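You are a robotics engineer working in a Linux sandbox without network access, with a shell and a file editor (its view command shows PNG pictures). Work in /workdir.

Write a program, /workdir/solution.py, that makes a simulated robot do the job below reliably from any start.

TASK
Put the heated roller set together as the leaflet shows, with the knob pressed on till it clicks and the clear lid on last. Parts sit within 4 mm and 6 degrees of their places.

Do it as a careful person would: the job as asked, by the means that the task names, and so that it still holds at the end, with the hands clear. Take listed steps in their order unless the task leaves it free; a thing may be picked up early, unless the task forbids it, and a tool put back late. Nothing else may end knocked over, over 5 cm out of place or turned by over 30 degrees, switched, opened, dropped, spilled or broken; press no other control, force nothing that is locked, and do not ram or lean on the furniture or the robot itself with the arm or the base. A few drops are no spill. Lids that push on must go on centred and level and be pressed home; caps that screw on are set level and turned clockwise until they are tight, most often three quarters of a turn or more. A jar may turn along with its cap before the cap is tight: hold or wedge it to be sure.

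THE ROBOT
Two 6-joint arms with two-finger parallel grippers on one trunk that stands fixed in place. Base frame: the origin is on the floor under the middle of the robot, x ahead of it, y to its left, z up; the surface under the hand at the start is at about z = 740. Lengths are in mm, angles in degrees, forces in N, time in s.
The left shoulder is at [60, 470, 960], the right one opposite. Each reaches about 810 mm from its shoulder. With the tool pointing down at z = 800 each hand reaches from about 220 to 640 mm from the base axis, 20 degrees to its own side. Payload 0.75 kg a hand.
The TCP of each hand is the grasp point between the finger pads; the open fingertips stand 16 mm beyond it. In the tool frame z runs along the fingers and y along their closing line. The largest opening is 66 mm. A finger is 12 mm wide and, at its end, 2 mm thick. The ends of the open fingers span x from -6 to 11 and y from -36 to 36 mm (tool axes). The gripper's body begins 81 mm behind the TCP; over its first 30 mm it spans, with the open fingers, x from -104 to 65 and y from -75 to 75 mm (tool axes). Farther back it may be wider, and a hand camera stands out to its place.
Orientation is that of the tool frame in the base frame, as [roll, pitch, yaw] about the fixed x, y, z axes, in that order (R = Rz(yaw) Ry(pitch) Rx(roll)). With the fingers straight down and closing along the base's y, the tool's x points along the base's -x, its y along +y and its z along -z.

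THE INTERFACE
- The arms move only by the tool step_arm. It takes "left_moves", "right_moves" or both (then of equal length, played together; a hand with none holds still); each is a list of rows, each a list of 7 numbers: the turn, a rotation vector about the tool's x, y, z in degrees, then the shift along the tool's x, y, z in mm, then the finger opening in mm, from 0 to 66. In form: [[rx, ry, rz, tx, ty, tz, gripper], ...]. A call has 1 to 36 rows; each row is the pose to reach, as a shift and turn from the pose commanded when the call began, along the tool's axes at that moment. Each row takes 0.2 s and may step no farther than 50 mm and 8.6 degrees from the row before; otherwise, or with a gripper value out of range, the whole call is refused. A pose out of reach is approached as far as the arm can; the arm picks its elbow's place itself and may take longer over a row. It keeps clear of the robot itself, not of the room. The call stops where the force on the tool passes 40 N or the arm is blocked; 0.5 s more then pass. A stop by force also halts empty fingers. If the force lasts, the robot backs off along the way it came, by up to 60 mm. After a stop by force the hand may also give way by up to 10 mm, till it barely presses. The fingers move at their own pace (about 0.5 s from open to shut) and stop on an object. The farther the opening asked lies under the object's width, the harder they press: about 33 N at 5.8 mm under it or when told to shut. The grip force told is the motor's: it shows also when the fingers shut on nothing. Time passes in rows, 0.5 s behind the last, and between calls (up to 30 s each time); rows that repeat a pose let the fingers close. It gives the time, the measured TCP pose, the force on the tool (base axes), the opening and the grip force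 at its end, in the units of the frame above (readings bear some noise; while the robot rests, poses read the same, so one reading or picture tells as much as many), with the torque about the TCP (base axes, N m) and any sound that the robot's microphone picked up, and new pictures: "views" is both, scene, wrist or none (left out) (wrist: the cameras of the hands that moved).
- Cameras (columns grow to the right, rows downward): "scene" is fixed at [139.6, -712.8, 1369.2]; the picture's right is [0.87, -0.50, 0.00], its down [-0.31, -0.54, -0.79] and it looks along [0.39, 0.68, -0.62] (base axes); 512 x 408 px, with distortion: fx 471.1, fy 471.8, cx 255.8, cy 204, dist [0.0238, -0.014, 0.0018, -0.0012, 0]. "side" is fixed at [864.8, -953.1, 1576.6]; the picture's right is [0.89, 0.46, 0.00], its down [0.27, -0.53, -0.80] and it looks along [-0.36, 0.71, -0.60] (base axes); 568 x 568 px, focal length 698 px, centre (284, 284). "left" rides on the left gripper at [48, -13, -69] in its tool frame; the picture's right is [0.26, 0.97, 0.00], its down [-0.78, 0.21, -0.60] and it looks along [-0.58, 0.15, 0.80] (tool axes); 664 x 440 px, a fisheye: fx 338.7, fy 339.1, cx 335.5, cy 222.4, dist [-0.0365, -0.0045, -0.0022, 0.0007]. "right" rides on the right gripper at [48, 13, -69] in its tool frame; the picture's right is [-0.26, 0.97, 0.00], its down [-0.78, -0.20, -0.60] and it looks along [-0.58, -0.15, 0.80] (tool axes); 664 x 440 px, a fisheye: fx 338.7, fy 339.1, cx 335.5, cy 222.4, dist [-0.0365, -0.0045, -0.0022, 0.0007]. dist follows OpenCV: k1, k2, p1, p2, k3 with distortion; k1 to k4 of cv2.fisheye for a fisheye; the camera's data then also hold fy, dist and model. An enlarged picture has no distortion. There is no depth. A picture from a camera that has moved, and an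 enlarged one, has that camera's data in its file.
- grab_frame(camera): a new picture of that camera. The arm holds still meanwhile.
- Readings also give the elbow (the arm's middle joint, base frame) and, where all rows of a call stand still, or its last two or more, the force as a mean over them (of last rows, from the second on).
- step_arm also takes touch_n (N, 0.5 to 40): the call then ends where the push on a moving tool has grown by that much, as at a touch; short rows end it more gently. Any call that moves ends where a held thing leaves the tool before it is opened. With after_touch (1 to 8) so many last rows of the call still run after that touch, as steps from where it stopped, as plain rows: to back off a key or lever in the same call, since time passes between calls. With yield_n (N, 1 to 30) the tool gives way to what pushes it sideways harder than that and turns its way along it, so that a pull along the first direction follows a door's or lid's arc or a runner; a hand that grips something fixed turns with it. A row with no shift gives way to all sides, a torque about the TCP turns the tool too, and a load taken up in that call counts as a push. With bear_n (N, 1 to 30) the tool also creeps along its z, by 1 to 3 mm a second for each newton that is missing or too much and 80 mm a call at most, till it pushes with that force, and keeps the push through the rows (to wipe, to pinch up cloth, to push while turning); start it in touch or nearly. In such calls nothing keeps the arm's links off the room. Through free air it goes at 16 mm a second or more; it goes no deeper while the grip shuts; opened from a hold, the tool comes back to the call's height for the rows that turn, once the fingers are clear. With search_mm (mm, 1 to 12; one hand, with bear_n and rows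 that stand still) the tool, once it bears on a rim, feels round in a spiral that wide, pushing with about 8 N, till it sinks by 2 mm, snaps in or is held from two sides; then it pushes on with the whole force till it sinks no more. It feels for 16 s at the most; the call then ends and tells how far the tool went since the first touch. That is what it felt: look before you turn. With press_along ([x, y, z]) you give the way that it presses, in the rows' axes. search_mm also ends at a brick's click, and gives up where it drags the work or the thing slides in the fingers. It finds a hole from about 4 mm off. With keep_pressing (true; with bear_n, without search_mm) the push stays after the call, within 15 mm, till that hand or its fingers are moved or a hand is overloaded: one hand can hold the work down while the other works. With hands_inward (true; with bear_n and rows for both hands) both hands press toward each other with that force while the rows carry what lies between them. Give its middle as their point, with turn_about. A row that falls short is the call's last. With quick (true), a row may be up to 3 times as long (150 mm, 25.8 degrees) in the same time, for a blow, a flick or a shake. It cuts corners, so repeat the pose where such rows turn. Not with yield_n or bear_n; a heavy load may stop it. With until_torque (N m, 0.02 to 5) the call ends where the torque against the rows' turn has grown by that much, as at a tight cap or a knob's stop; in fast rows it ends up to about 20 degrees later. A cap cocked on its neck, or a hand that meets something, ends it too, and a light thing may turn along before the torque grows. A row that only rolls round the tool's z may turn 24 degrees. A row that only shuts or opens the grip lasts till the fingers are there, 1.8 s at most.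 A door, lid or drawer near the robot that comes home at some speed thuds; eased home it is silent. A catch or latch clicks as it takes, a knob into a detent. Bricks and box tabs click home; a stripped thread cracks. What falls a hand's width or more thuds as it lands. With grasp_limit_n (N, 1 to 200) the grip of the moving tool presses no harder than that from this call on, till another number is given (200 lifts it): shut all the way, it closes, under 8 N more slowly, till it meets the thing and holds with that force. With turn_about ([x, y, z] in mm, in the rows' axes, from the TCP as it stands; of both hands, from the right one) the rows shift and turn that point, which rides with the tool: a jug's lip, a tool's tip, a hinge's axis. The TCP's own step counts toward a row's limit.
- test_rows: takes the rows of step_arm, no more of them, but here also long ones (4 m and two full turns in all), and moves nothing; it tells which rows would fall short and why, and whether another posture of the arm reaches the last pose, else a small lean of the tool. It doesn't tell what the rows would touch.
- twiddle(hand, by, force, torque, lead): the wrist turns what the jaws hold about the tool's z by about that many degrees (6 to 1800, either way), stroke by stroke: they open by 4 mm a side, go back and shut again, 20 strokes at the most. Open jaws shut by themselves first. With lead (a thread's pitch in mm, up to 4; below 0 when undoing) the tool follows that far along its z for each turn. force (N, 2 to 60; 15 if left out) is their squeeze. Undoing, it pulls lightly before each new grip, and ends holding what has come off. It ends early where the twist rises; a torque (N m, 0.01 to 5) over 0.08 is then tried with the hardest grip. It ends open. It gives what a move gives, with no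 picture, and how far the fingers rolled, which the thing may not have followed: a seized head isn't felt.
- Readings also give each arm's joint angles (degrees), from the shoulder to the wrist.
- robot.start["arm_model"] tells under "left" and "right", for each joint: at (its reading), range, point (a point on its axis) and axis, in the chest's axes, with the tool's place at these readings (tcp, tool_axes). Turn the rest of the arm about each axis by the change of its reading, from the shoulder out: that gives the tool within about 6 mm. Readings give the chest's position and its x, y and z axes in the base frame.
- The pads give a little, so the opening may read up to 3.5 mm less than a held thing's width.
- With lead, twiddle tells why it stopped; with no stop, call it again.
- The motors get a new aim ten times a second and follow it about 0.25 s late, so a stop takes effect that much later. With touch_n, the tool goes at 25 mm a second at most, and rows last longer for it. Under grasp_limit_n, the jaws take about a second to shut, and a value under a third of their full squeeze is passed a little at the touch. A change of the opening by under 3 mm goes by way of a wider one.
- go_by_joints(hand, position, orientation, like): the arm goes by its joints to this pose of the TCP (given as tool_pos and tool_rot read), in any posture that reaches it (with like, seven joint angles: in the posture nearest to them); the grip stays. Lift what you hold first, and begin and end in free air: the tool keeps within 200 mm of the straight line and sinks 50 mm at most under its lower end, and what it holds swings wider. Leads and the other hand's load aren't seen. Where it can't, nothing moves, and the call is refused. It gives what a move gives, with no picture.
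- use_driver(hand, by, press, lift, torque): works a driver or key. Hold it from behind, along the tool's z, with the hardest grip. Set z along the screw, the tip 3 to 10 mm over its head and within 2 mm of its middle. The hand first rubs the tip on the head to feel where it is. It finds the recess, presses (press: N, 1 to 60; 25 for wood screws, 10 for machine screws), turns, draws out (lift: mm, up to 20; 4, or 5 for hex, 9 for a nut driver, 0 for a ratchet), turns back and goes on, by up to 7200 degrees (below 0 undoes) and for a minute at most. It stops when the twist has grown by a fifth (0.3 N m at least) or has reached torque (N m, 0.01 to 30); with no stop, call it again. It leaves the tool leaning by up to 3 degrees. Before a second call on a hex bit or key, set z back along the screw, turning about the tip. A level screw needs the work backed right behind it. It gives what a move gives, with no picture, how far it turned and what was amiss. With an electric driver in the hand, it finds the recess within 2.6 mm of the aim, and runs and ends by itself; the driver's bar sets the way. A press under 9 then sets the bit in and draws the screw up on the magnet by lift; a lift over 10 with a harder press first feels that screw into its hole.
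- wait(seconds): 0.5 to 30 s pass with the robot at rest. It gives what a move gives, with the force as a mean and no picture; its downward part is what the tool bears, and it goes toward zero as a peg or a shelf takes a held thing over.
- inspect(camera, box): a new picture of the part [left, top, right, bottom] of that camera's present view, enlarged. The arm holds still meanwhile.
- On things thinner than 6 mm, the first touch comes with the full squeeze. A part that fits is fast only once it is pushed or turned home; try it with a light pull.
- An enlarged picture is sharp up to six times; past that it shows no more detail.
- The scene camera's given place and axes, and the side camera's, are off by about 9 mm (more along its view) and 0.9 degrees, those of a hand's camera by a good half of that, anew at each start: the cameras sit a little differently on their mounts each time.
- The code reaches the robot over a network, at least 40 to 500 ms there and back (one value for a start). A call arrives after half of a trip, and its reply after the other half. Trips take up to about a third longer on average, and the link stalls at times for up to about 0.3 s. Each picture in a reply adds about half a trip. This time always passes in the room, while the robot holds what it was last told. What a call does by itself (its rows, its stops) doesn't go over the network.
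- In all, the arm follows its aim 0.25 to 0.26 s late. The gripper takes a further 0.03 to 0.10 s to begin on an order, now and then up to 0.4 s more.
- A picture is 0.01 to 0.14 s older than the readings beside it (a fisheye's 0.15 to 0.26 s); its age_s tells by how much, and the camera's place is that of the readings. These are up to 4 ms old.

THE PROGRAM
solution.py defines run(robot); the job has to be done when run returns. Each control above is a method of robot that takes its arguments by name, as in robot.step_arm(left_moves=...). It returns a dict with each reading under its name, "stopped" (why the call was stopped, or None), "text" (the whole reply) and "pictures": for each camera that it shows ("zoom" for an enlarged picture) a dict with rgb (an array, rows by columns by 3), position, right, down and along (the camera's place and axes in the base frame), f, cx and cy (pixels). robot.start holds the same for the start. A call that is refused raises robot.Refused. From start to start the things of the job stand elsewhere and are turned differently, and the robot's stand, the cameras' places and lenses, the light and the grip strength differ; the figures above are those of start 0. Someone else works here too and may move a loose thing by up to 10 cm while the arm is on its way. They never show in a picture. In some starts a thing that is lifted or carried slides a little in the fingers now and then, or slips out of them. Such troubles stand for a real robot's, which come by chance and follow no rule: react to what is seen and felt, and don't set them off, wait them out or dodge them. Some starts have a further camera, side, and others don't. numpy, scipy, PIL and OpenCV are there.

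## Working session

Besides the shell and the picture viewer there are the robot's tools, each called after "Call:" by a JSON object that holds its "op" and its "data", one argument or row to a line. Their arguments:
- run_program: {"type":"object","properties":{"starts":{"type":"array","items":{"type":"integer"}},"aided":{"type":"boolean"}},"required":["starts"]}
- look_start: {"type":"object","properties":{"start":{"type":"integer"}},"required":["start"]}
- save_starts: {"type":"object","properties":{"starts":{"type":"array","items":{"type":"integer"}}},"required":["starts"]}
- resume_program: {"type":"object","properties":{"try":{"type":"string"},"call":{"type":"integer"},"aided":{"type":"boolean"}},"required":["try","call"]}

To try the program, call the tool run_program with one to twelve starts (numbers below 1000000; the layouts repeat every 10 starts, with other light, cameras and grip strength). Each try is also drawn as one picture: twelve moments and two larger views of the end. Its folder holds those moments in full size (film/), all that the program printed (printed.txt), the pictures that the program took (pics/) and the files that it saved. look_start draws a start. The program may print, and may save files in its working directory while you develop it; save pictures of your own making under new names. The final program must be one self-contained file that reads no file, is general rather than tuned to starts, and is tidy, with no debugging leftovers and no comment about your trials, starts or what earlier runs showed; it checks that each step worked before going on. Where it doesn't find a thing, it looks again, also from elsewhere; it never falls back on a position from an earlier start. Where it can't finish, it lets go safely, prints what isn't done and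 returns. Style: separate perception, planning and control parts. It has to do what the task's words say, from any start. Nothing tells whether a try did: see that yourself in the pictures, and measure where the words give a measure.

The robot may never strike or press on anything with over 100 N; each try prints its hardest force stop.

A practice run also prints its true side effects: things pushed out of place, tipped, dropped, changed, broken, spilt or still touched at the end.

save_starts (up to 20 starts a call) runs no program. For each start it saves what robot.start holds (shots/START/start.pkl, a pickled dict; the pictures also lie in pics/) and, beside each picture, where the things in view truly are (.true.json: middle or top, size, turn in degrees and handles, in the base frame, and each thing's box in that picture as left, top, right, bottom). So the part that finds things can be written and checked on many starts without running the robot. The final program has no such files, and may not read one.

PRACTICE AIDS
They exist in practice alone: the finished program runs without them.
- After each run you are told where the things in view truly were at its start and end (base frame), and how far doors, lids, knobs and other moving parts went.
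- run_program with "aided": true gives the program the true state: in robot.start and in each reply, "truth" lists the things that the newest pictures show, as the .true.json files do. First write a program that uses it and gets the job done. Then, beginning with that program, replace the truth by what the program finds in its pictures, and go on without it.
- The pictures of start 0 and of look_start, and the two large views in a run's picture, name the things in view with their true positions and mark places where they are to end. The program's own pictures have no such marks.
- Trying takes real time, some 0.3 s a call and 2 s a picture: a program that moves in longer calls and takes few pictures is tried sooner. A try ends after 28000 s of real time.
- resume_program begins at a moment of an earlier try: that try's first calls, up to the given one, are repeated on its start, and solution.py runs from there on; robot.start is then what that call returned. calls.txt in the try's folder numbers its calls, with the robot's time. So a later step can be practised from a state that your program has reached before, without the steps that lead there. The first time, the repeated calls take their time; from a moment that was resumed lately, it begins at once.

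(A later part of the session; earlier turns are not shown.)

```bash
cd /workdir && cat src/50_scene*
```

```text
# ======================================================================================
# Perception: finding the parts on the bench
# ======================================================================================

def shade(rgb):
    """A colour as the logarithms of red over green, of blue over green and of its brightness."""
    return np.log(np.asarray(rgb, np.float32) + 4) @ np.float32([[1, 0, 1 / 3], [-1, -1, 1 / 3], [0, 1, 1 / 3]])


# Shades as against the mat's.
MAT_SHADE, BORDER_SHADE, TABLE_SHADE = np.float32([(0, 0, 0), (0.27, -0.45, 0.3), (0.06, -0.15, 0.4)])
SHADES = dict(purple=(0.36, 0.37, 0), teal=(-0.6, -0.18, -0.1), pink=(0.6, 0.06, 0), amber=(0.4, -0.85, -0.1),
              grey=(0.11, -0.13, 0.4), slate=(0.14, -0.03, -0.27), paper=(0.07, -0.22, 0.85))
SHADE_SCALE = np.float32([1, 1, 0.1])


def contrast(distance, inner, outer):
    """A template that gives the mean within the inner distance less the mean from there to the outer one."""
    inside, round_it = distance <= inner, (distance > inner) & (distance < outer)
    return inside / inside.sum() - round_it / round_it.sum()


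class Overview:
    """The bench as seen from above, put together from pictures; its rows run along the bench's x."""

    CELL = 2.5
    IN_THE_WAY = Shape([HEATER_BODY.pieces[0], box((-66, 74), (-108, 108), (0, 62))], step=50)

    def __init__(self, pictures, bench):
        self.pictures, self.frame, self.heater = pictures, bench.frame, bench.heater
        self.cells = level_grid(np.eye(4), np.arange(-310, 260, self.CELL), np.arange(-630, 570, self.CELL))
        bare = np.where(within(MAT, self.cells)[..., None], BORDER_SHADE, TABLE_SHADE)
        self.bare = blurred(np.where(within(MAT, self.cells, MAT_BORDER)[..., None], MAT_SHADE, bare), 1)
        likeness = self._merge(ground_level(self.cells) + 4, self._likeness)
        self.likeness = dict(zip(SHADES, np.moveaxis(likeness, -1, 0)))

    def _merge(self, level, measure):
        """A measure's mean over the pictures at a level; near and steep views count most."""
        points = apply(self.frame, self.cells + EZ * np.asarray(level)[..., None])
        local, total, weights = apply(inv(self.heater), points), 0.0, 0.01
        for picture in self.pictures:
            sight = picture.eye - points
            reach = norm(sight)
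            weight = picture.sample(picture.clear, points) * (sight[..., 2] / reach) ** 2 * np.minimum(300 / reach, 1) ** 2
            near = (weight > 0) & (norm(local) < 400)
            weight[near] *= ~self.IN_THE_WAY.hides(apply(inv(self.heater), picture.eye), local[near], 3.0)
            value, weight = measure(picture, points, weight)
            total, weights = total + value * np.float32(weight)[..., None], weights + weight
        return total / weights[..., None]

    def _likeness(self, picture, points, weight):
        """For each shade, how far a cell has gone toward it from the bare bench's, in this picture's light."""
        odd, weight = blurred(picture.sample(shade(picture.rgb), points), 0.7) - self.bare, weight * within(TABLE, self.cells, 2)
        sure = (weight > 0.1 * weight.max()) & (self.cells[..., 0] < MAT[0, 1])
        if sure.sum() < 500:
            return np.zeros(len(SHADES)), 0 * weight
        odd -= np.median(odd[sure], 0)
        plain = (sure & (norm(odd / (0.09, 0.09, 0.5)) < 1))[::4, ::4, None]
        odd -= cv2.resize(blurred(odd[::4, ::4] * plain, 5) / (blurred(plain, 5)[..., None] + 0.02), odd.shape[1::-1])
        odd *= SHADE_SCALE
        full = (np.float32(list(SHADES.values())) - self.bare[..., None, :]) * SHADE_SCALE
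        size, toward = np.einsum("...k,...k", full, full), np.einsum("...sk,...k->...s", full, odd)
        share = np.clip(toward / (size + 0.001), 0, 1.5)
        astray = (odd ** 2).sum(-1)[..., None] - 2 * share * toward + share ** 2 * size
        return np.minimum(share, 1) / (1 + (astray / (0.002 + 0.05 * size)) ** 2), weight

    def _matches(self, view, template, size, yaws, count, apart):
        """The best places for a template, as poses in the bench's frame."""
        steps = self.CELL * np.arange(-(size // self.CELL), size // self.CELL + 1)
        plane = level_grid(np.eye(4), steps, steps)
        scores = np.array([cv2.filter2D(np.float32(view), -1, np.float32(template(plane @ rot(EZ, yaw))), borderType=cv2.BORDER_CONSTANT)
                           for yaw in yaws])
        best, matches = scores.max(0), []
        for _ in range(count):
            at = np.unravel_index(best.argmax(), best.shape)
            matches.append((best[at], pose(self.cells[at], rot(EZ, yaws[scores[:, at[0], at[1]].argmax()]))))
            best[norm(self.cells - self.cells[at]) < apart] = -np.inf
        return matches

    def spots(self, kind, count):
        """Places on the ground where parts of a kind may be, with how much they look like it; best first."""
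        def beyond(points):
            return (np.abs(points[..., :2]) - (kind.width / 2, kind.length / 2)).max(-1)

        def bright_lines(picture, points, weight):
            bright = picture.evened.mean(-1)
            return picture.sample(ramp(bright - cv2.medianBlur(bright, 5), 0, 0.04), points)[..., None], weight

        if kind is LID:
            view = 4 * blurred(self._merge(MAT_LEVEL + 78, bright_lines), 1)
            matches = self._matches(view, lambda p: contrast(np.abs(beyond(p) + 1), 4, 12), 165, range(0, 180, 3), count, 12)
        elif kind is RACK:
            matches = self._matches(self.likeness["grey"], lambda p: contrast(beyond(p), 0, 10), 65, range(0, 180, 10), count, 40)
        else:
            matches = self._matches(self.likeness[kind.colour], lambda p: contrast(norm(p), kind.width / 2, 45), 50, [0], count, 30)
        return [(score, self.frame @ shifted(T, EZ * ground_level(T[:3, 3]))) for score, T in matches]

    def leaflet(self):
        """The pose of the leaflet's foot in the bench's frame."""
        def foot(points):
            beyond = np.maximum(np.abs(points[..., 0] - 15) - 15, np.abs(points[..., 1]) - LEAFLET_WIDTH / 2)
            return contrast(np.where(points[..., 0] < 30, beyond, np.inf), 0, 25)

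        view = self.likeness["paper"] * (self.cells[..., 0] > MAT[0, 1])
        return shifted(self._matches(view, foot, 260, range(-16, 17, 2), 1, 0)[0][1], EZ * TABLE_LEVEL)


def best_views(pictures, point, radius, count):
    """The pictures that show a place best, from different sides."""
    around = point + box((-radius, radius), (-radius, radius), (0, 20))
    sights = np.array([picture.eye - point for picture in pictures])
    worth = np.array([picture.shows(around).mean() ** 2 * picture.focal[0] for picture in pictures]) * sights[:, 2] / norm(sights) ** 2
    chosen = []
    while len(chosen) < count and worth.max() > 0.15:
        chosen.append(worth.argmax())
        worth = worth * ramp(angle(sights, sights[chosen[-1]]), 0.1, 20)
    return [pictures[k] for k in chosen]


ANYHOW, LOOSE, IN_PLACE = (10, 10, 10, 20, 20, 20), (10, 10, 4, 10, 10, 20), (2, 2, 2, 3, 3, 4)
SEATED, SEEING_ERROR = np.array([3.2, 2.6, 4.5]), np.array([1.3, 1.4, 2.5])


def best_fit(kind, starts, pictures, spread):
    """The pose, of those reached from these starts, that fits best; and the share of its outline that does."""
    fits = sorted((fit_pose(kind.features, T, pictures, (10, 6, 4), spread) for T in starts), key=lambda fit: -fit[1])
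    return max((fit_pose(kind.features, T, pictures, (5, 3, 2, 1.5), spread) for T, _ in fits[:3]), key=lambda fit: fit[1])


def find_pose(kind, spot, pictures):
    """How a part lies at a spot on the ground, of all the ways it can; and the share of its outline that fits."""
    turns = [spot[:3, :3]] if kind is LID else [spot[:3, :3] @ rot(EZ, yaw) for yaw in (0, -12, 12)] if kind is RACK else kind.rests
    T, share = best_fit(kind, [kind.standing_on(spot[:3, 3], R) for R in turns], pictures, LOOSE)
    if share < 0.85:
        T, share = best_fit(kind, [T] + [shifted(T, 14 * way) for way in disc(1, 0, sides=6)], pictures, LOOSE)
    return T, share


class Part:
    """A part as last seen; its place is the one in the heater that it has been put into, if any."""

    def __init__(self, kind, T, share):
        self.kind, self.share, self.place, self.examined = kind, share, None, False
        self.move_to(T)

    def move_to(self, T):
        """Takes a pose; a round part's turn about its own axis is chosen so that its x lies level."""
        axis = T[:3, 2]
        if self.kind.round:
            across = np.cross(EZ, axis) if abs(axis[2]) < 0.99 else np.cross(EY, axis)
            T = pose(T[:3, 3], np.stack([unit(across), np.cross(axis, unit(across)), axis], 1))
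        self.pose, self.middle = T, T[:3, 3]

    def overlaps(self, other):
        mine = apply(inv(other.pose) @ self.pose, self.kind.shape.edge)
        return (other.kind.shape.distance(mine) < -4).any() or norm(self.middle - other.middle) < 15

    def __str__(self):
        return "%s at %s" % (self.kind.name, self.middle.round().astype(int))


def agreement(kind, T, pictures):
    """The share of a part's outline that fits in the better pictures, each being allowed its own small error."""
    shares = [fit_pose(kind.features, T, [picture], (3, 2, 1.5), (1, 1, 1, 1, 1, 1))[1] for picture in pictures]
    return float(np.mean(sorted(shares)[len(shares) // 2 - 1:] if len(shares) > 2 else shares or [0]))


def refit(kind, T, pictures, spread):
    """Fits a pose that is nearly known, and searches round it if that doesn't do."""
    if not pictures:
        return T, 0.0
    fit = fit_pose(kind.features, T, pictures, (6, 4, 3, 2, 1.5, 1.5), spread, prior=T)
    if fit[1] < 0.7:
        starts = [shifted(T, 8 * way) for way in np.r_[np.eye(3), -np.eye(3)]]
        other = best_fit(kind, starts, pictures, spread)
        fit = other if other[1] > fit[1] + 0.1 else fit
    return unspun(fit[0], T) if kind.round else fit[0], agreement(kind, fit[0], pictures) if len(pictures) > 1 else fit[1]


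CHANCE = np.random.default_rng(0)


def clues(picture, kind, heater):
    """What speaks for a lost part at each pixel: its colour where no known thing has one, and edges by their direction."""
    free = picture.clear.copy()
    known = [apply(part.pose, part.kind.shape.corners) for part in picture.screens if part.kind.colour in TINTS]
    for points in known + [apply(heater, disc(RING_RADIUS[k] + 3, 0, post)) for k in POSTS for post in POSTS[k]]:
        cv2.fillConvexPoly(free, cv2.convexHull(picture.project(points).astype(np.int32)), 0)
    colour = ramp(picture.evened @ TINTS[kind.colour], 0.1, 0.3) - 0.3 if kind.colour in TINTS else 0.0
    down, right = np.gradient(picture.evened.mean(-1))
    edges = picture.clear * (right + 1j * down) ** 2 / (right ** 2 + down ** 2 + 0.03 ** 2)
    return blurred(np.dstack([colour * cv2.erode(free, None, iterations=2), edges.real, edges.imag]), 1.2)


def find_fallen(kind, near, pictures, heater, relief):
    """The pose of a part that may lie anyhow and on anything, and the share of its outline that fits.

    Guesses round the given pose are laid on the relief, and the best are bred toward the pictures' clues.
    """
    edge, along = CHANCE.choice(np.concatenate([np.stack([f.edge, f.along], 1)[f.sharp] for f in kind.features]), 70).swapaxes(0, 1)
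    maps = [clues(picture, kind, heater) for picture in pictures]

    def worth(poses):
        turns, middles, total = poses[..., :3, :3].swapaxes(-1, -2), poses[..., None, :3, 3], 0.0
        points, inner, tips = (local @ turns + middles for local in (edge, 0.85 * edge, edge + along))
        for picture, clue in zip(pictures, maps):
            across = unit(picture.project(tips) - picture.project(points)) @ (1j, -1)
            lines = picture.sample(clue, points) @ (0, 1, -1j)
            total = total + (picture.sample(clue, inner)[..., 0] + (lines * across ** 2).real).mean(-1)
        return total

    widths = np.exp(CHANCE.uniform(np.log((8, 5)), np.log((200, 120)), (20000, 2)))
    poses = nudged(near, CHANCE.normal(size=(len(widths), 6)) * np.repeat(widths, 3, 1))
    poses[:, 2, 3] -= relief.gap(poses, edge, 0)
    poses = poses[np.argsort(-worth(poses))[:80]]
    for step in (8, 8, 6, 6, 4, 4, 3, 2):
        steps = CHANCE.normal(size=(len(poses), 40, 6)) * step * np.repeat([0.7, 45 / kind.radius], 3)
        young = nudged(poses[:, None], steps * np.linspace(0, 1.3, 40)[:, None])
        poses = young[np.arange(len(poses)), worth(young).argmax(1)]
    T, _ = best_fit(kind, poses[np.argsort(-worth(poses))[:40]], pictures, ANYHOW)
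    return T, agreement(kind, T, pictures)


def find_parts(overview, bench, former=(), lost_at=None):
    """Adds to the bench the parts that it lacks: where they were, in open places, at the overview's spots or fallen."""
    for kind, count in bench.missing().items():
        views, found = [picture.behind(bench.parts) for picture in overview.pictures], []
        places = [place for place in bench.open_places() if PLACES[place][0] is kind and kind is not KNOB]

        def consider(part, bonus):
            doubts = sum(other.kind is kind and norm(other.middle - part.middle) < 10 for other in bench.doubted)
            worth = part.share + bonus - 0.1 * doubts
            rivals = [entry for entry in found if entry[1].overlaps(part)]
            if not any(part.overlaps(other) for other in bench.parts) and all(worth > entry[0] for entry in rivals):
                found[:] = [entry for entry in found if entry not in rivals] + [(worth, part)]

        def lacking():
            return count - sum(worth > 0.95 for worth, _ in found)

        for old in (part for part in former if part.kind is kind and count):
            pictures = best_views(views, old.middle, 0.6 * kind.radius, 5)
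            consider(Part(kind, *refit(kind, old.pose, pictures, LOOSE)) if pictures else Part(kind, old.pose, 0.65), 0.06)
        for score, spot in overview.spots(kind, count + 4) if count else []:
            pictures = best_views(views, spot[:3, 3], 0.6 * kind.radius, 5)
            if score > 0.15 and pictures and lacking() > 0:
                consider(Part(kind, *find_pose(kind, spot, pictures)), 0.3 * score)
        if lost_at is not None and lacking() > 0:
            for T in map(bench.pose_of, places if kind.colour in TINTS else []):
                consider(Part(kind, *refit(kind, T, best_views(views, T[:3, 3], 0.6 * kind.radius, 4), IN_PLACE)), 0.15)
            for _ in range(lacking()):
                known = bench.parts + [part for worth, part in found if worth > 0.8]
                pictures = [picture.behind(known) for picture in best_views(views, apply(bench.heater, 20 * EZ), 90, 6)]
                if pictures:
                    consider(Part(kind, *find_fallen(kind, lost_at, pictures, bench.heater, Relief(bench.pieces()))), 0.15)
        for part in [part for worth, part in sorted(found, key=lambda entry: -entry[0])[:count] if worth > 0.7]:
            part.place = next((place for place in places if bench.sits(part, place, SEEING_ERROR)), None)
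            bench.parts.append(part)


def knob_pose(T, pictures):
    """The knob's pose from close views: it may stand askew, and only its hole tells its ends apart."""
    tilts = [turn_between(EZ, EZ + 0.45 * way) for way in disc(1, 0, sides=6)]
    T, share = best_fit(KNOB, [T] + [pose(T[:3, 3], R) for R in KNOB.rests[:7] + tilts], pictures, LOOSE)
    hole_on_top = 0.0
    for picture, end in itertools.product(pictures, (1, -1)):
        hole, face = (apply(T, disc(radius, end * KNOB.height / 2)) for radius in (1.8, 7.5))
        facing = ramp(end * T[:3, 2] @ unit(picture.eye - hole[0]), 0.25, 0.6) * picture.shows(face).all()
        darkness = 1 - picture.sample(picture.rgb, hole).mean() / max(1, picture.sample(picture.rgb, face).mean())
        hole_on_top += end * facing * np.clip(darkness - 0.1, -0.1, 0.2)
    return refit(KNOB, T @ pose(R=ON_HEAD) if hole_on_top > 0 else T, pictures, LOOSE)


def edges_met(kind, T, picture):
    """For each point on a part's visible edges, how clearly the picture has an edge there."""
    _, _, miss, strength, blur, _ = map(np.concatenate, zip(*[find_edges(picture, feature, T, 1.5) for feature in kind.features]))
    return strength * (np.abs(miss) < 2.5 * blur)


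def pose_in_hand(kind, expected, picture):
    """A held part's pose in the tool frame, and the share of its edges that fit; it can slide and turn on the pads."""
    R = np.kron(np.eye(2), picture.tool[:3, :3])
    spread = R @ np.diag(np.square([6, 1.0, 6, 2, 10, 2])) @ R.T
    count = max(1, len(edges_met(kind, picture.tool @ expected, picture)))

    def fit(start, reaches):
        T, _ = fit_pose(kind.features, start, [picture], reaches, spread)
        met = edges_met(kind, T, picture)
        return unspun(T, start) if kind.round else T, met.sum() / max(count, len(met))

    T, share = fit(picture.tool @ expected, (3, 2, 1.5, 1.5))
    if share < 0.8:
        down = -picture.tool[2, :3] * (1, 0, 1)
        starts = [pose(slide * down, rot(EY, turn)) for slide in range(0, 36, 5) for turn in (-10, 0, 10)]
        starts += [pose((-6, 0, 0)), pose((6, 0, 0)), *spin(EX, [-6, -3, 3, 6]), *spin(EY, [-70, -55, -40, -25, 25, 40, 55, 70])]
        rough = sorted((fit(picture.tool @ start @ expected, (5, 3, 2)) for start in starts), key=lambda found: -found[1])
        other = max((fit(start, (3, 2, 1.5, 1.5)) for start, _ in rough[:4]), key=lambda found: found[1])
        print('     ', offset(T, other[0]).round(1), '%.2f -> %.2f' % (share, other[1])) if other[1] > share + 0.04 else None  #D
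        T, share = other if other[1] > max(share + 0.1, 0.55) else (T, share)
    return inv(picture.tool) @ T, share


class Bench:
    """What is known of the bench: where it lies, and where the heater, the leaflet and the parts are."""

    def __init__(self, heater):
        self.frame = self.heater = heater
        self.leaflet, self.parts, self.doubted = None, [], []

    def pieces(self, without=()):
        """All that stands on the bench, as convex pieces; until it has been looked over, all that may."""
        local = [box(*TABLE, [TABLE_LEVEL]), box(*MAT, [MAT_LEVEL]), BASKET, WALL]
        foot, half = self.leaflet, LEAFLET_WIDTH / 2 + 3
        if foot is None:
            local.append(box(*TABLE, [MAT_LEVEL + LID.height]))
            foot, half = pose((115, 0, TABLE_LEVEL)), 350
        local += [apply(foot, box((x - 3, 2 * LEAFLET_DEPTH), (-half, half), [LEAFLET_SLOPE * (x + 8)])) for x in np.arange(0, LEAFLET_DEPTH, 8)]
        return ([apply(self.frame, piece) for piece in local] + [apply(self.heater, piece) for piece in HEATER_PIECES] + PLATFORM.pieces
                + [apply(part.pose, piece) for part in self.parts if part not in without for piece in part.kind.shape.pieces])

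    def others(self, part=None):
        return [other for other in self.parts if other is not part]

    def loose(self, kind=None):
        return [part for part in self.parts if part.place is None and kind in (None, part.kind)]

    def placed(self):
        return [part for part in self.parts if part.place is not None]

    def missing(self):
        """How many parts of each kind aren't known of."""
        return {kind: sum(k is kind for k, _ in PLACES) - sum(part.kind is kind for part in self.parts)
                for kind in (LID, LARGE, MEDIUM, SMALL, CLIP, RACK, KNOB)}

    def open_places(self):
        return [place for place in range(len(PLACES)) if all(part.place != place for part in self.parts)]

    def pose_of(self, place):
        """Where a part has to go; the clips' places go with the rack as it lies."""
        kind, T = PLACES[place]
        for rack in self.parts:
            if kind is CLIP and rack.kind is RACK and rack.place is not None:
                off = offset(self.pose_of(rack.place), rack.pose)
                return shifted(self.heater @ T, off[:3] * (1, 1, 0))
        return self.heater @ T

    def move_heater(self, heater):
        """Takes a new pose of the heater, and of the parts in it."""
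        heater = pose((*heater[:2, 3], self.heater[2, 3]), rot(EZ, heading(heater[:3, 0])))
        for part in self.placed():
            part.move_to(heater @ inv(self.heater) @ part.pose)
        self.heater = heater

    def strays(self):
        """The loose parts that lie on the heater or lean on it."""
        lifted = [apply(inv(self.heater) @ part.pose, part.kind.shape.edge) for part in self.loose()]
        return [part for part, points in zip(self.loose(), lifted) if (within(HEATER_PLAN, points, 6) & (points[:, 2] > BODY_LEVEL - 5)).any()]

    def on_ground(self, point):
        local = apply(inv(self.frame), point)
        return apply(self.frame, [*local[:2], ground_level(local)])

    def sits(self, part, place, leeway=0.0):
        """Whether a part lies in a place, well within what is allowed but for the leeway."""
        return bool((part.kind.misfit(part.pose, self.pose_of(place)) < SEATED + leeway).all())
```

```bash
cd /workdir && cat src/60_planning* src/70_control*
```

```text
# ======================================================================================
# Planning
# ======================================================================================

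def eased(t):
    return 0.5 - 0.5 * np.cos(np.pi * np.clip(t, 0, 1))


def plan_swing(model, start, goal, points, relief):
    """A path of joint positions, arched as high as is needed to keep the points clear."""
    def arch(t, lift):
        delay = 0.15 if lift else 0.0
        rise = lift * eased(np.minimum(t, 1 - t) / 0.3)
        path = start + np.outer(eased((t - delay) / (1 - 2 * delay)), goal - start) + np.outer(rise, [0, -1, 0, 0, 0.8, 0])
        return np.clip(path, np.minimum(JOINT_LOW, np.minimum(start, goal)), np.maximum(JOINT_HIGH, np.maximum(start, goal)))

    t, options = np.linspace(0, 1, 61), []
    ends = relief.gap(model.tool(np.array([start, goal])), points, 14)
    wanted = np.minimum(16, np.minimum(ends[0] - 2 + 150 * t ** 2, ends[1] - 2 + 150 * (1 - t) ** 2))
    for lift in (0, 3, 6, 10, 15, 21, 28):
        tools = model.tool(arch(t, lift))
        options.append((min(0, (relief.gap(tools, points, 14) - wanted).min()), -lift, offset(tools[:-1], tools[1:])))
        if options[-1][0] == 0:
            break
    _, lift, steps = max(options, key=lambda option: option[:2])
    rows = len(steps) * max(norm(steps[:, :3]).max() / 42, norm(steps[:, 3:]).max() / 7.8)
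    return arch(np.linspace(0, 1, max(3, int(rows) + 1) + 1)[1:], -lift)


def plan_path(model, start, goal, points, relief):
    """A path of joint positions that rises clear of all things, swings over them and comes down at the goal."""
    def rise(q):
        T = model.tool(q)
        height = np.clip(8 - relief.gap(T, points, 14), 0, 130)
        steps = eased(np.linspace(0, 1, int(np.ceil(height / 20)) + 1))
        return np.clip(model.joints(shifted(T, np.outer(height * steps, EZ))), np.minimum(JOINT_LOW, q), np.maximum(JOINT_HIGH, q))

    up, down = rise(start), rise(goal)[::-1]
    return np.r_[up[1:], plan_swing(model, up[-1], down[0], points, relief), down[1:]]


def strain(q):
    """What a posture costs: more as the elbow straightens or the wrist lines up, and without bound out of range."""
    cost = 6 * ramp(q[..., 2], 58, 20) ** 3 + 1.5 * ramp(q[..., 4], 32, 14) ** 2 + 0.5 * ramp(joint_room(q), 8, 0)
    return np.where(joint_room(q) > 0, cost, np.inf)


STAND_OFF, PICK_ROOM = 55.0, 11.0
EXTRA_MOVE, AWKWARD = 3.0, 9.0


def hold_cost(model, kind, tools, relief, picking):
    """What it costs to pick up a part, or to put it in its place, with the tool at each of these poses."""
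    flat, cost = tools.reshape(-1, 4, 4), np.full(tools.size // 16, np.inf)
    near = norm(flat[:, :3, 3] - HAND * flat[:, :3, 2] - shoulder(model.side)) < 630
    live = np.flatnonzero(near & (flat[:, 2, 2] < -0.2))
    back = [0, 0.3, 1] if picking else [0]
    stages = [flat[live] @ pose(-STAND_OFF * share * EZ) for share in back]
    q = model.joints(np.array([stages[0], stages[-1], shifted(flat[live], EZ * (40 if picking else kind.entry + 12))]))
    cost[live] = (0.6 if picking else 1.0) * strain(q[0]) + 0.25 * strain(q[1:]).sum(0)
    cost[live[np.abs(q - q[0]).max((0, 2)) > 50]] = np.inf
    points = hand_points(model.side, kind.grip_width + PICK_ROOM if picking else kind.release_opening)
    live = live[np.isfinite(cost[live])]
    for margin, height, price in ((7, 2.5, 0.6), (4, 2.0, 1.5), (2, 1.0, 3.0), (1, 0.5, np.inf)):
        gap = np.min([relief.gap(flat[live] @ pose(-STAND_OFF * share * EZ), points, margin) for share in back], 0)
        live = live[gap < height]
        cost[live] += price
    return cost.reshape(tools.shape[:-2])


class Station:
    """A pose of a part, with the best way for each arm to hold it there in each grip."""

    def __init__(self, models, kind, goal, relief):
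        tools = (goal.pose @ kind.twins) @ kind.grips[:, None]
        costs = np.array([hold_cost(model, kind, tools, relief, goal.on_ground) for model in models])
        self.goal, self.tool = goal, tools[np.arange(len(tools)), costs.argmin(2)]
        self.cost = costs.min(2) + kind.grip_cost / 2 + goal.cost


def free_spots(bench, kind, relief, count):
    """Places on the mat, spread over it, where a part can be set down."""
    cells = level_grid(np.eye(4), np.arange(*MAT[0], 10), np.arange(*MAT[1], 10), MAT_LEVEL).reshape(-1, 3)
    spots = apply(bench.frame, cells[within(MAT, cells, min(kind.radius, 60))])
    spots = spots[relief.height(spots, int(np.hypot(kind.width, kind.length) / 2) + 12) < spots[:, 2] + 2]
    chosen, worth = [], -norm(spots - apply(bench.heater, (-180, -60, MAT_LEVEL)))
    while len(chosen) < count and np.isfinite(worth).any():
        chosen.append(spots[worth.argmax()])
        worth[norm(spots - chosen[-1]) < 45] = -np.inf
    return chosen


Goal = collections.namedtuple("Goal", "pose on_ground cost")
Move = collections.namedtuple("Move", "cost part arm tool end", defaults=(None, None, None))


def goals_in_place(bench, place):
    return [Goal(bench.pose_of(place) @ slant, False, cost) for slant, cost in PLACES[place][0].slants]


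def goals_on_mat(bench, kind, relief, turns, count):
    return [Goal(kind.standing_on(spot, R), True, 0.0) for spot in free_spots(bench, kind, relief, count) for R in turns]


def plan_moves(models, bench, part, goals, ignoring=()):
    """The first move of the cheapest way to get a part to one of the goals, by way of the mat where that is better."""
    kind, relief = part.kind, Relief(bench.pieces(without=[part, *ignoring]))
    start = Station(models, kind, Goal(part.pose, True, 0.0), relief)
    ends = [(Station(models, kind, goal, relief), 0.0) for goal in goals if np.isfinite(start.cost).any()]
    if not any(np.isfinite(end.cost).any() for end, _ in ends):
        return Move(np.inf, part)

    def onward(station):
        return min(((station.cost + end.cost).min() + rest, k) for k, (end, rest) in enumerate(ends))

    for good_enough, turns, count in ((EXTRA_MOVE + 1.5, kind.uprights, 14), (4 * EXTRA_MOVE, kind.rests, 4)):
        if onward(start)[0] > good_enough:
            stops = [Station(models, kind, goal, relief) for goal in goals_on_mat(bench, kind, relief, turns, count)]
            ends += [(stop, onward(stop)[0] + EXTRA_MOVE) for stop in stops]
    cost, k = onward(start)
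    best = np.unravel_index((start.cost + ends[k][0].cost).argmin(), start.cost.shape)
    return Move(cost, part, best[0], start.tool[best], ends[k][0].goal)


def with_room(models, bench, move, goals, depth=2):
    """This move, or that of a loose neighbour out of the hand's way where that makes it much easier."""
    part = move.part
    near = sorted((other for other in bench.loose() if other is not part), key=lambda other: norm(other.middle - part.middle))
    for count, neighbour in enumerate(near[:8] if depth and move.cost > AWKWARD else [], 1):
        freed = plan_moves(models, bench, part, goals, ignoring=near[:count])
        if freed.cost + EXTRA_MOVE < move.cost:
            hand = hand_points(models[freed.arm].side, FULL_OPENING)
            room = Relief(bench.pieces() + [apply(freed.tool, np.r_[hand, hand - STAND_OFF * EZ])])
            spots = goals_on_mat(bench, neighbour.kind, room, neighbour.kind.uprights, 10)
            away = with_room(models, bench, plan_moves(models, bench, neighbour, spots), spots, depth - 1)
            return min(move, away._replace(cost=away.cost + EXTRA_MOVE + freed.cost), key=lambda option: option.cost)
    return move


def plan_next(models, bench, place):
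    """The next move toward filling a place, what has fallen on the heater coming first; None for want of a part."""
    kind, options = PLACES[place][0], []
    for part in bench.strays() or bench.loose(kind):
        goals = goals_in_place(bench, place)
        if part.kind is not kind or bench.strays()[1:]:
            goals = goals_on_mat(bench, part.kind, Relief(bench.pieces(without=[part])), part.kind.uprights, 10)
        options.append((plan_moves(models, bench, part, goals), goals))
    return with_room(models, bench, *min(options, key=lambda option: option[0].cost)) if options else None


LOOK_TURNS = np.array([hand_turn(bearing, lean, roll) for lean in (0, 12, 24, 36, 48)
                       for bearing in (range(0, 360, 30) if lean else [0]) for roll in range(0, 360, 30)])
LINE_OF_SIGHT = unit(np.array([0, -0.2, 1.0]))


def viewpoints(model, target, distances):
    """Joint angles at which the camera has the target in the clear part of its picture."""
    aim = np.array([apply(model.mount, d * LINE_OF_SIGHT) for d in distances])
    tools = pose(target - np.einsum("nij,dj->dni", LOOK_TURNS, aim), LOOK_TURNS).reshape(-1, 4, 4)
    q = model.joints(tools)
    return q[(joint_room(q) > 2) & (q[:, 2] > 28)]


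def close_views(model, now, middle, radius, relief, count):
    """Joint angles from which to see a thing well, near the present ones and from different sides."""
    q = viewpoints(model, middle, np.array([170, 210, 260]) + radius / 2)
    q = q[relief.gap(model.tool(q), hand_points(model.side, FULL_OPENING), 14) > 12]
    sights = model.camera(q)[:, :3, 3] - middle
    line = middle + np.linspace(0.15, 1, 30)[:, None, None] * sights
    hidden = (relief.height(line, 6) > line[..., 2]).any(0)
    cost, chosen = np.abs(angle(sights, EZ) - 30) / 10 + norm(sights) / 60 + 5 * hidden, []
    for _ in range(count if len(q) else 0):
        best = (cost + np.abs(q - now).max(1) / 30).argmin()
        now, cost = q[best], cost + 6 * ramp(angle(sights, sights[best]), 45, 15)
        chosen.append(now)
    return chosen


def lookouts(side):
    """Joint angles from which an arm sees the middle of the bench from high up."""
    return [inverse(side, pose((x, SIDE_SIGN[side] * y, TABLE_HEIGHT + 300), hand_turn(0))) for x, y in ((400, 100), (330, 40), (420, 250))]


SURVEYS = [[(320, 130, 0), (450, 130, 0), (530, 240, 0), (560, 380, 0), (450, 390, 0), (320, 390, 0)],
           [(360, 60, -40), (500, 170, -70), (520, 300, -100), (520, 450, 40), (400, 470, 20), (300, 260, -60)],
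           [(400, 40, 30), (510, 170, 20), (540, 300, 70), (560, 430, -40), (430, 310, -140), (300, 330, 60)]]


def survey_views(model, bench, round_number):
    """Joint angles from which an arm sees its half of the bench; other ones in each of three rounds."""
    side = SIDE_SIGN[model.side]
    q = np.array([model.joints(pose((x, side * y, bench.frame[2, 3] + 217), hand_turn(side * bearing)))
                  for x, y, bearing in SURVEYS[round_number % len(SURVEYS)]])
    return q[joint_room(q) > 0]


def calibration_views(model, heater, count):
    """Views of the deck that together tell most about the arm's errors."""
    q = viewpoints(model, heater[:3, 3], (230, 280, 340))
    cameras, tools = model.camera(q), model.tool(q)
    q = q[(angle(cameras[:, :3, 3] - heater[:3, 3], EZ) < 48) & (tools[:, 2, 3] > heater[2, 3] + 125)
          & (apply(inv(heater), tools[:, :3, 3])[:, 0] < 40) & (np.abs(tools[:, 1, 3]) < 400)]
    seen = inv(model.camera(q)) @ heater
    changed = [ArmModel(model.side, model.errors + 0.01 * e) for e in np.diag(ArmModel.SPREAD)]
    J = np.stack([sighting_error(m, q, heater, seen) / 0.01 for m in changed], -1)
    gains, known, chosen = J.swapaxes(1, 2) @ J, np.eye(len(changed)), []
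    for _ in range(count):
        chosen.append(np.trace(np.linalg.inv(known + gains), axis1=1, axis2=2).argmin())
        known = known + gains[chosen[-1]]
    return sorted(q[chosen], key=lambda joints: abs(joints[5] + 170))


# ======================================================================================
# Control
# ======================================================================================

class Stopped(Exception):
    """A move was refused, or ended early on force or because the load left the hand."""


class Lag:
    """Learns how far each joint comes to rest from its aim, through friction and sag."""

    FRICTION = np.array([0.3, 0.8, 0.5, 0.12, 0.15, 0.3])
    SPREAD = np.outer([0.25, 0.7, 0.45, 0.2, 0.25, 0.25], [0.8, 0.4, 1.4, 0.3])
    LEVER = np.array([12.0, 10.0, 6.0, 3.0, 3.0, 3.0])
    AIM_NOISE = np.array([0.7, 0.7, 0.7, 0.15, 0.15, 0.15])

    def __init__(self, side):
        self.side = side
        self.weights = np.outer(-self.FRICTION, [0, 1, 0, 0])
        self.doubt = np.array([np.diag(s ** 2) for s in self.SPREAD])

    def _terms(self, q, way):
        load = jacobian(self.side, q)[2] / self.LEVER
        return np.c_[np.ones(6), way, load, way * np.abs(load)]

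    def expect(self, q, way):
        """The lag at q after moving each joint up (1) or down (-1); 0 gives the middle of its play."""
        return (self._terms(q, way) * self.weights).sum(1)

    def learn(self, q, way, lag):
        noise = 0.08 ** 2 + np.linalg.inv(jacobian(self.side, q)) ** 2 @ self.AIM_NOISE ** 2
        for j, terms in enumerate(self._terms(q, way)):
            if way[j]:
                self.doubt[j] += np.diag((0.05 * self.SPREAD[j]) ** 2)
                gain = self.doubt[j] @ terms / (terms @ self.doubt[j] @ terms + noise[j])
                self.weights[j] += gain * np.clip(lag[j] - terms @ self.weights[j], -0.8, 0.8)
                self.doubt[j] -= np.outer(gain, terms @ self.doubt[j])


class Arm:
    """Moves one arm to true poses, making up for its joints' lag, and takes its pictures."""

    ROW_SHIFT, ROW_TURN, ROWS_A_CALL = 45.0, 8.0, 36
    STIFFNESS = np.array([0.75, 4.6, 4.0, 0.25, 0.75, 0.2])  # N m a degree
    NOTICEABLE = np.array([0.03, 0.06, 0.1, 0.1, 0.1, 0.25])

    def __init__(self, robot, side):
        self.robot, self.side, self.model, self.lag = robot, side, ArmModel(side), Lag(side)
        self.opening, self.clicked = FULL_OPENING, False
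        self._read(robot.start)
        self.aim, self.aim_known = self.joints, False

    def _read(self, reply):
        """Takes in a reply; the finely read tool position sharpens the rounded joint angles."""
        self.reply = reply
        q = np.delete(np.array(reply[self.side + "_joint angles"], float), 2)
        J = jacobian(self.side, q)[:3]
        miss = reply[self.side + "_tool_pos"] - forward(self.side, q)[:3, 3]
        self.joints = q + J.T @ np.linalg.solve(J @ J.T + 4.0 * np.eye(3), miss)
        self.width = float(reply[self.side + "_gripper_width"])
        self.force = np.array(reply[self.side + "_force"], float)
        self.clicked |= any(sound in str(reply.get("heard")) for sound in ("snap", "click"))

    def _call(self, control, **arguments):
        try:
            return getattr(self.robot, control)(**arguments)
        except self.robot.Refused as refusal:
            raise Stopped(str(refusal)) from refusal

    @property
    def tool(self):
        return self.model.tool(self.joints)

    @property
    def empty(self):
        return self.width < 0.8

    def regain(self, q):
        """Goes to q by an absolute command, which makes the commanded pose known again."""
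        T = forward(self.side, q)
        angles = Rotation.from_matrix(T[:3, :3]).as_euler("xyz", degrees=True)
        self._read(self._call("go_by_joints", hand=self.side, position=T[:3, 3].tolist(), orientation=angles.tolist(),
                              like=np.insert(q, 2, 0).tolist()))
        self.aim, self.aim_known = q, True

    def come_free(self):
        """After a stop: rises a little, and makes the commanded pose known again."""
        up = self.tool[2, :3]
        rows = [[0, 0, 0, *(height * up).tolist(), self.opening] for height in (6, 14, 22, 28)]
        self._read(self._call("step_arm", **{self.side + "_moves": rows}))
        self.regain(np.clip(self.joints - self.lag.expect(self.joints, np.zeros(6)), JOINT_LOW, JOINT_HIGH))

    def _send(self, aims, openings, **options):
        """Plays motor aims as rows, split where a step or a call would be too long."""
        rows, last = [], self.aim
        for aim, opening in zip(aims, openings):
            step = offset(forward(self.side, last), forward(self.side, aim))
            parts = int(max(norm(step[:3]) / self.ROW_SHIFT, norm(step[3:]) / self.ROW_TURN)) + 1
            rows += [(q, opening) for q in np.linspace(last, aim, parts + 1)[1:]]
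            last = aim
        for k in range(0, len(rows), self.ROWS_A_CALL):
            chunk, origin = rows[k:k + self.ROWS_A_CALL], inv(forward(self.side, self.aim))
            steps = origin @ forward(self.side, np.array([q for q, _ in chunk]))
            moves = np.c_[rotvec(steps), steps[:, :3, 3], [opening for _, opening in chunk]]
            self._read(self._call("step_arm", **{self.side + "_moves": moves.tolist()}, **options))
            self.aim, self.opening = chunk[-1]
            if self.reply["stopped"]:
                self.aim, self.aim_known = self.joints, False
                raise Stopped(self.reply["stopped"])

    def follow(self, path, opening=None, free=True, **options):
        """Runs through joint positions, one a row, leading each moving joint by its lag."""
        start = last = self.joints
        aims, way = [], np.zeros(6)
        for q in path:
            moving = np.abs(q - last) > self.NOTICEABLE
            way, last = np.where(moving, np.sign(q - last), way), np.where(moving, q, last)
            aims.append(q - self.lag.expect(q, way))
        self._send(aims, np.broadcast_to(self.opening if opening is None else opening, len(aims)).tolist(), **options)
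        if free and self.aim_known:
            self.lag.learn(self.joints, way * (np.abs(path[-1] - start) > self.NOTICEABLE), self.joints - self.aim)

    def glide(self, T, step=15.0, opening=None, **options):
        """Goes to T in a straight line, about a step a row."""
        way = offset(self.tool, T)
        rows = max(2, int(max(norm(way[:3]) / step, norm(way[3:]) / 4)) + 1)
        share = eased(np.arange(1, rows + 1) / rows)
        self.follow(self.model.joints(nudged(self.tool, share[:, None] * way)), opening, **options)

    def settle(self, T, leeway, frame=np.eye(4), tries=8):
        """Corrects until a frame on the tool is within the leeway (across, in height, in turn) of T."""
        scale = 1 / np.array(leeway, float)[[0, 0, 1, 2, 2, 2]]
        for left in range(tries, -1, -1):
            miss = offset(self.tool @ frame, T) * scale
            worst = max(norm(miss[:2]), abs(miss[2]), norm(miss[3:]))
            if worst < 1 or not left:
                return worst < 1
            J = jacobian(self.side, self.joints, frame) * scale[:, None]
            change = np.linalg.solve(J.T @ J + 0.3 * np.eye(6), J.T @ miss)
            moved = np.abs(change) > self.NOTICEABLE
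            J[:, ~moved] = 0
            change = np.linalg.solve(J.T @ J + 0.1 * np.eye(6), J.T @ miss)
            self.follow([self.joints + change] * 2)

    def wiggle(self, T, radius):
        """Circles round a pose, so that a part that bears on a rim finds its way in."""
        self.follow(self.model.joints(shifted(T, np.r_[disc(radius, 0, sides=8), [(radius, 0, 0), (0, 0, 0)]])), free=False)

    def bear(self, frame, force):
        """Pushes straight down through a frame on the tool with about this force, and with none sideways."""
        q, lever = self.joints, np.degrees(jacobian(self.side, self.joints, frame)[2]) / 1000
        way = np.sign(self.model.joints(shifted(self.tool, -EZ)) - q) * (force > 0)
        aim = q - self.lag.expect(q, way) - force * lever / self.STIFFNESS
        self._send(np.linspace(self.aim, aim, 4)[1:], [self.opening] * 3)

    def set_opening(self, opening):
        self._send([self.aim], [opening])

    def look(self):
        """A picture from the hand's camera, once the arm has come to rest."""
        self._send([self.aim], [self.opening], views="wrist")
        return Picture(self.reply["pictures"][self.side], self.model, self.joints, self.width)

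    def zoom(self, picture, point, radius):
        """What lies within the radius of a point, enlarged from the view that this picture has."""
        size = np.array(picture.rgb.shape[1::-1])
        half = int(np.clip(radius * picture.focal[0] / norm(point - picture.eye), 40, size[1] / 2))
        corner = np.clip(picture.project(point) - half, 0, size - 2 * half).astype(int)
        reply = self._call("inspect", camera=self.side, box=[int(v) for v in (*corner, *(corner + 2 * half))])
        return Picture(reply["pictures"]["zoom"], self.model, self.joints, self.width)
```

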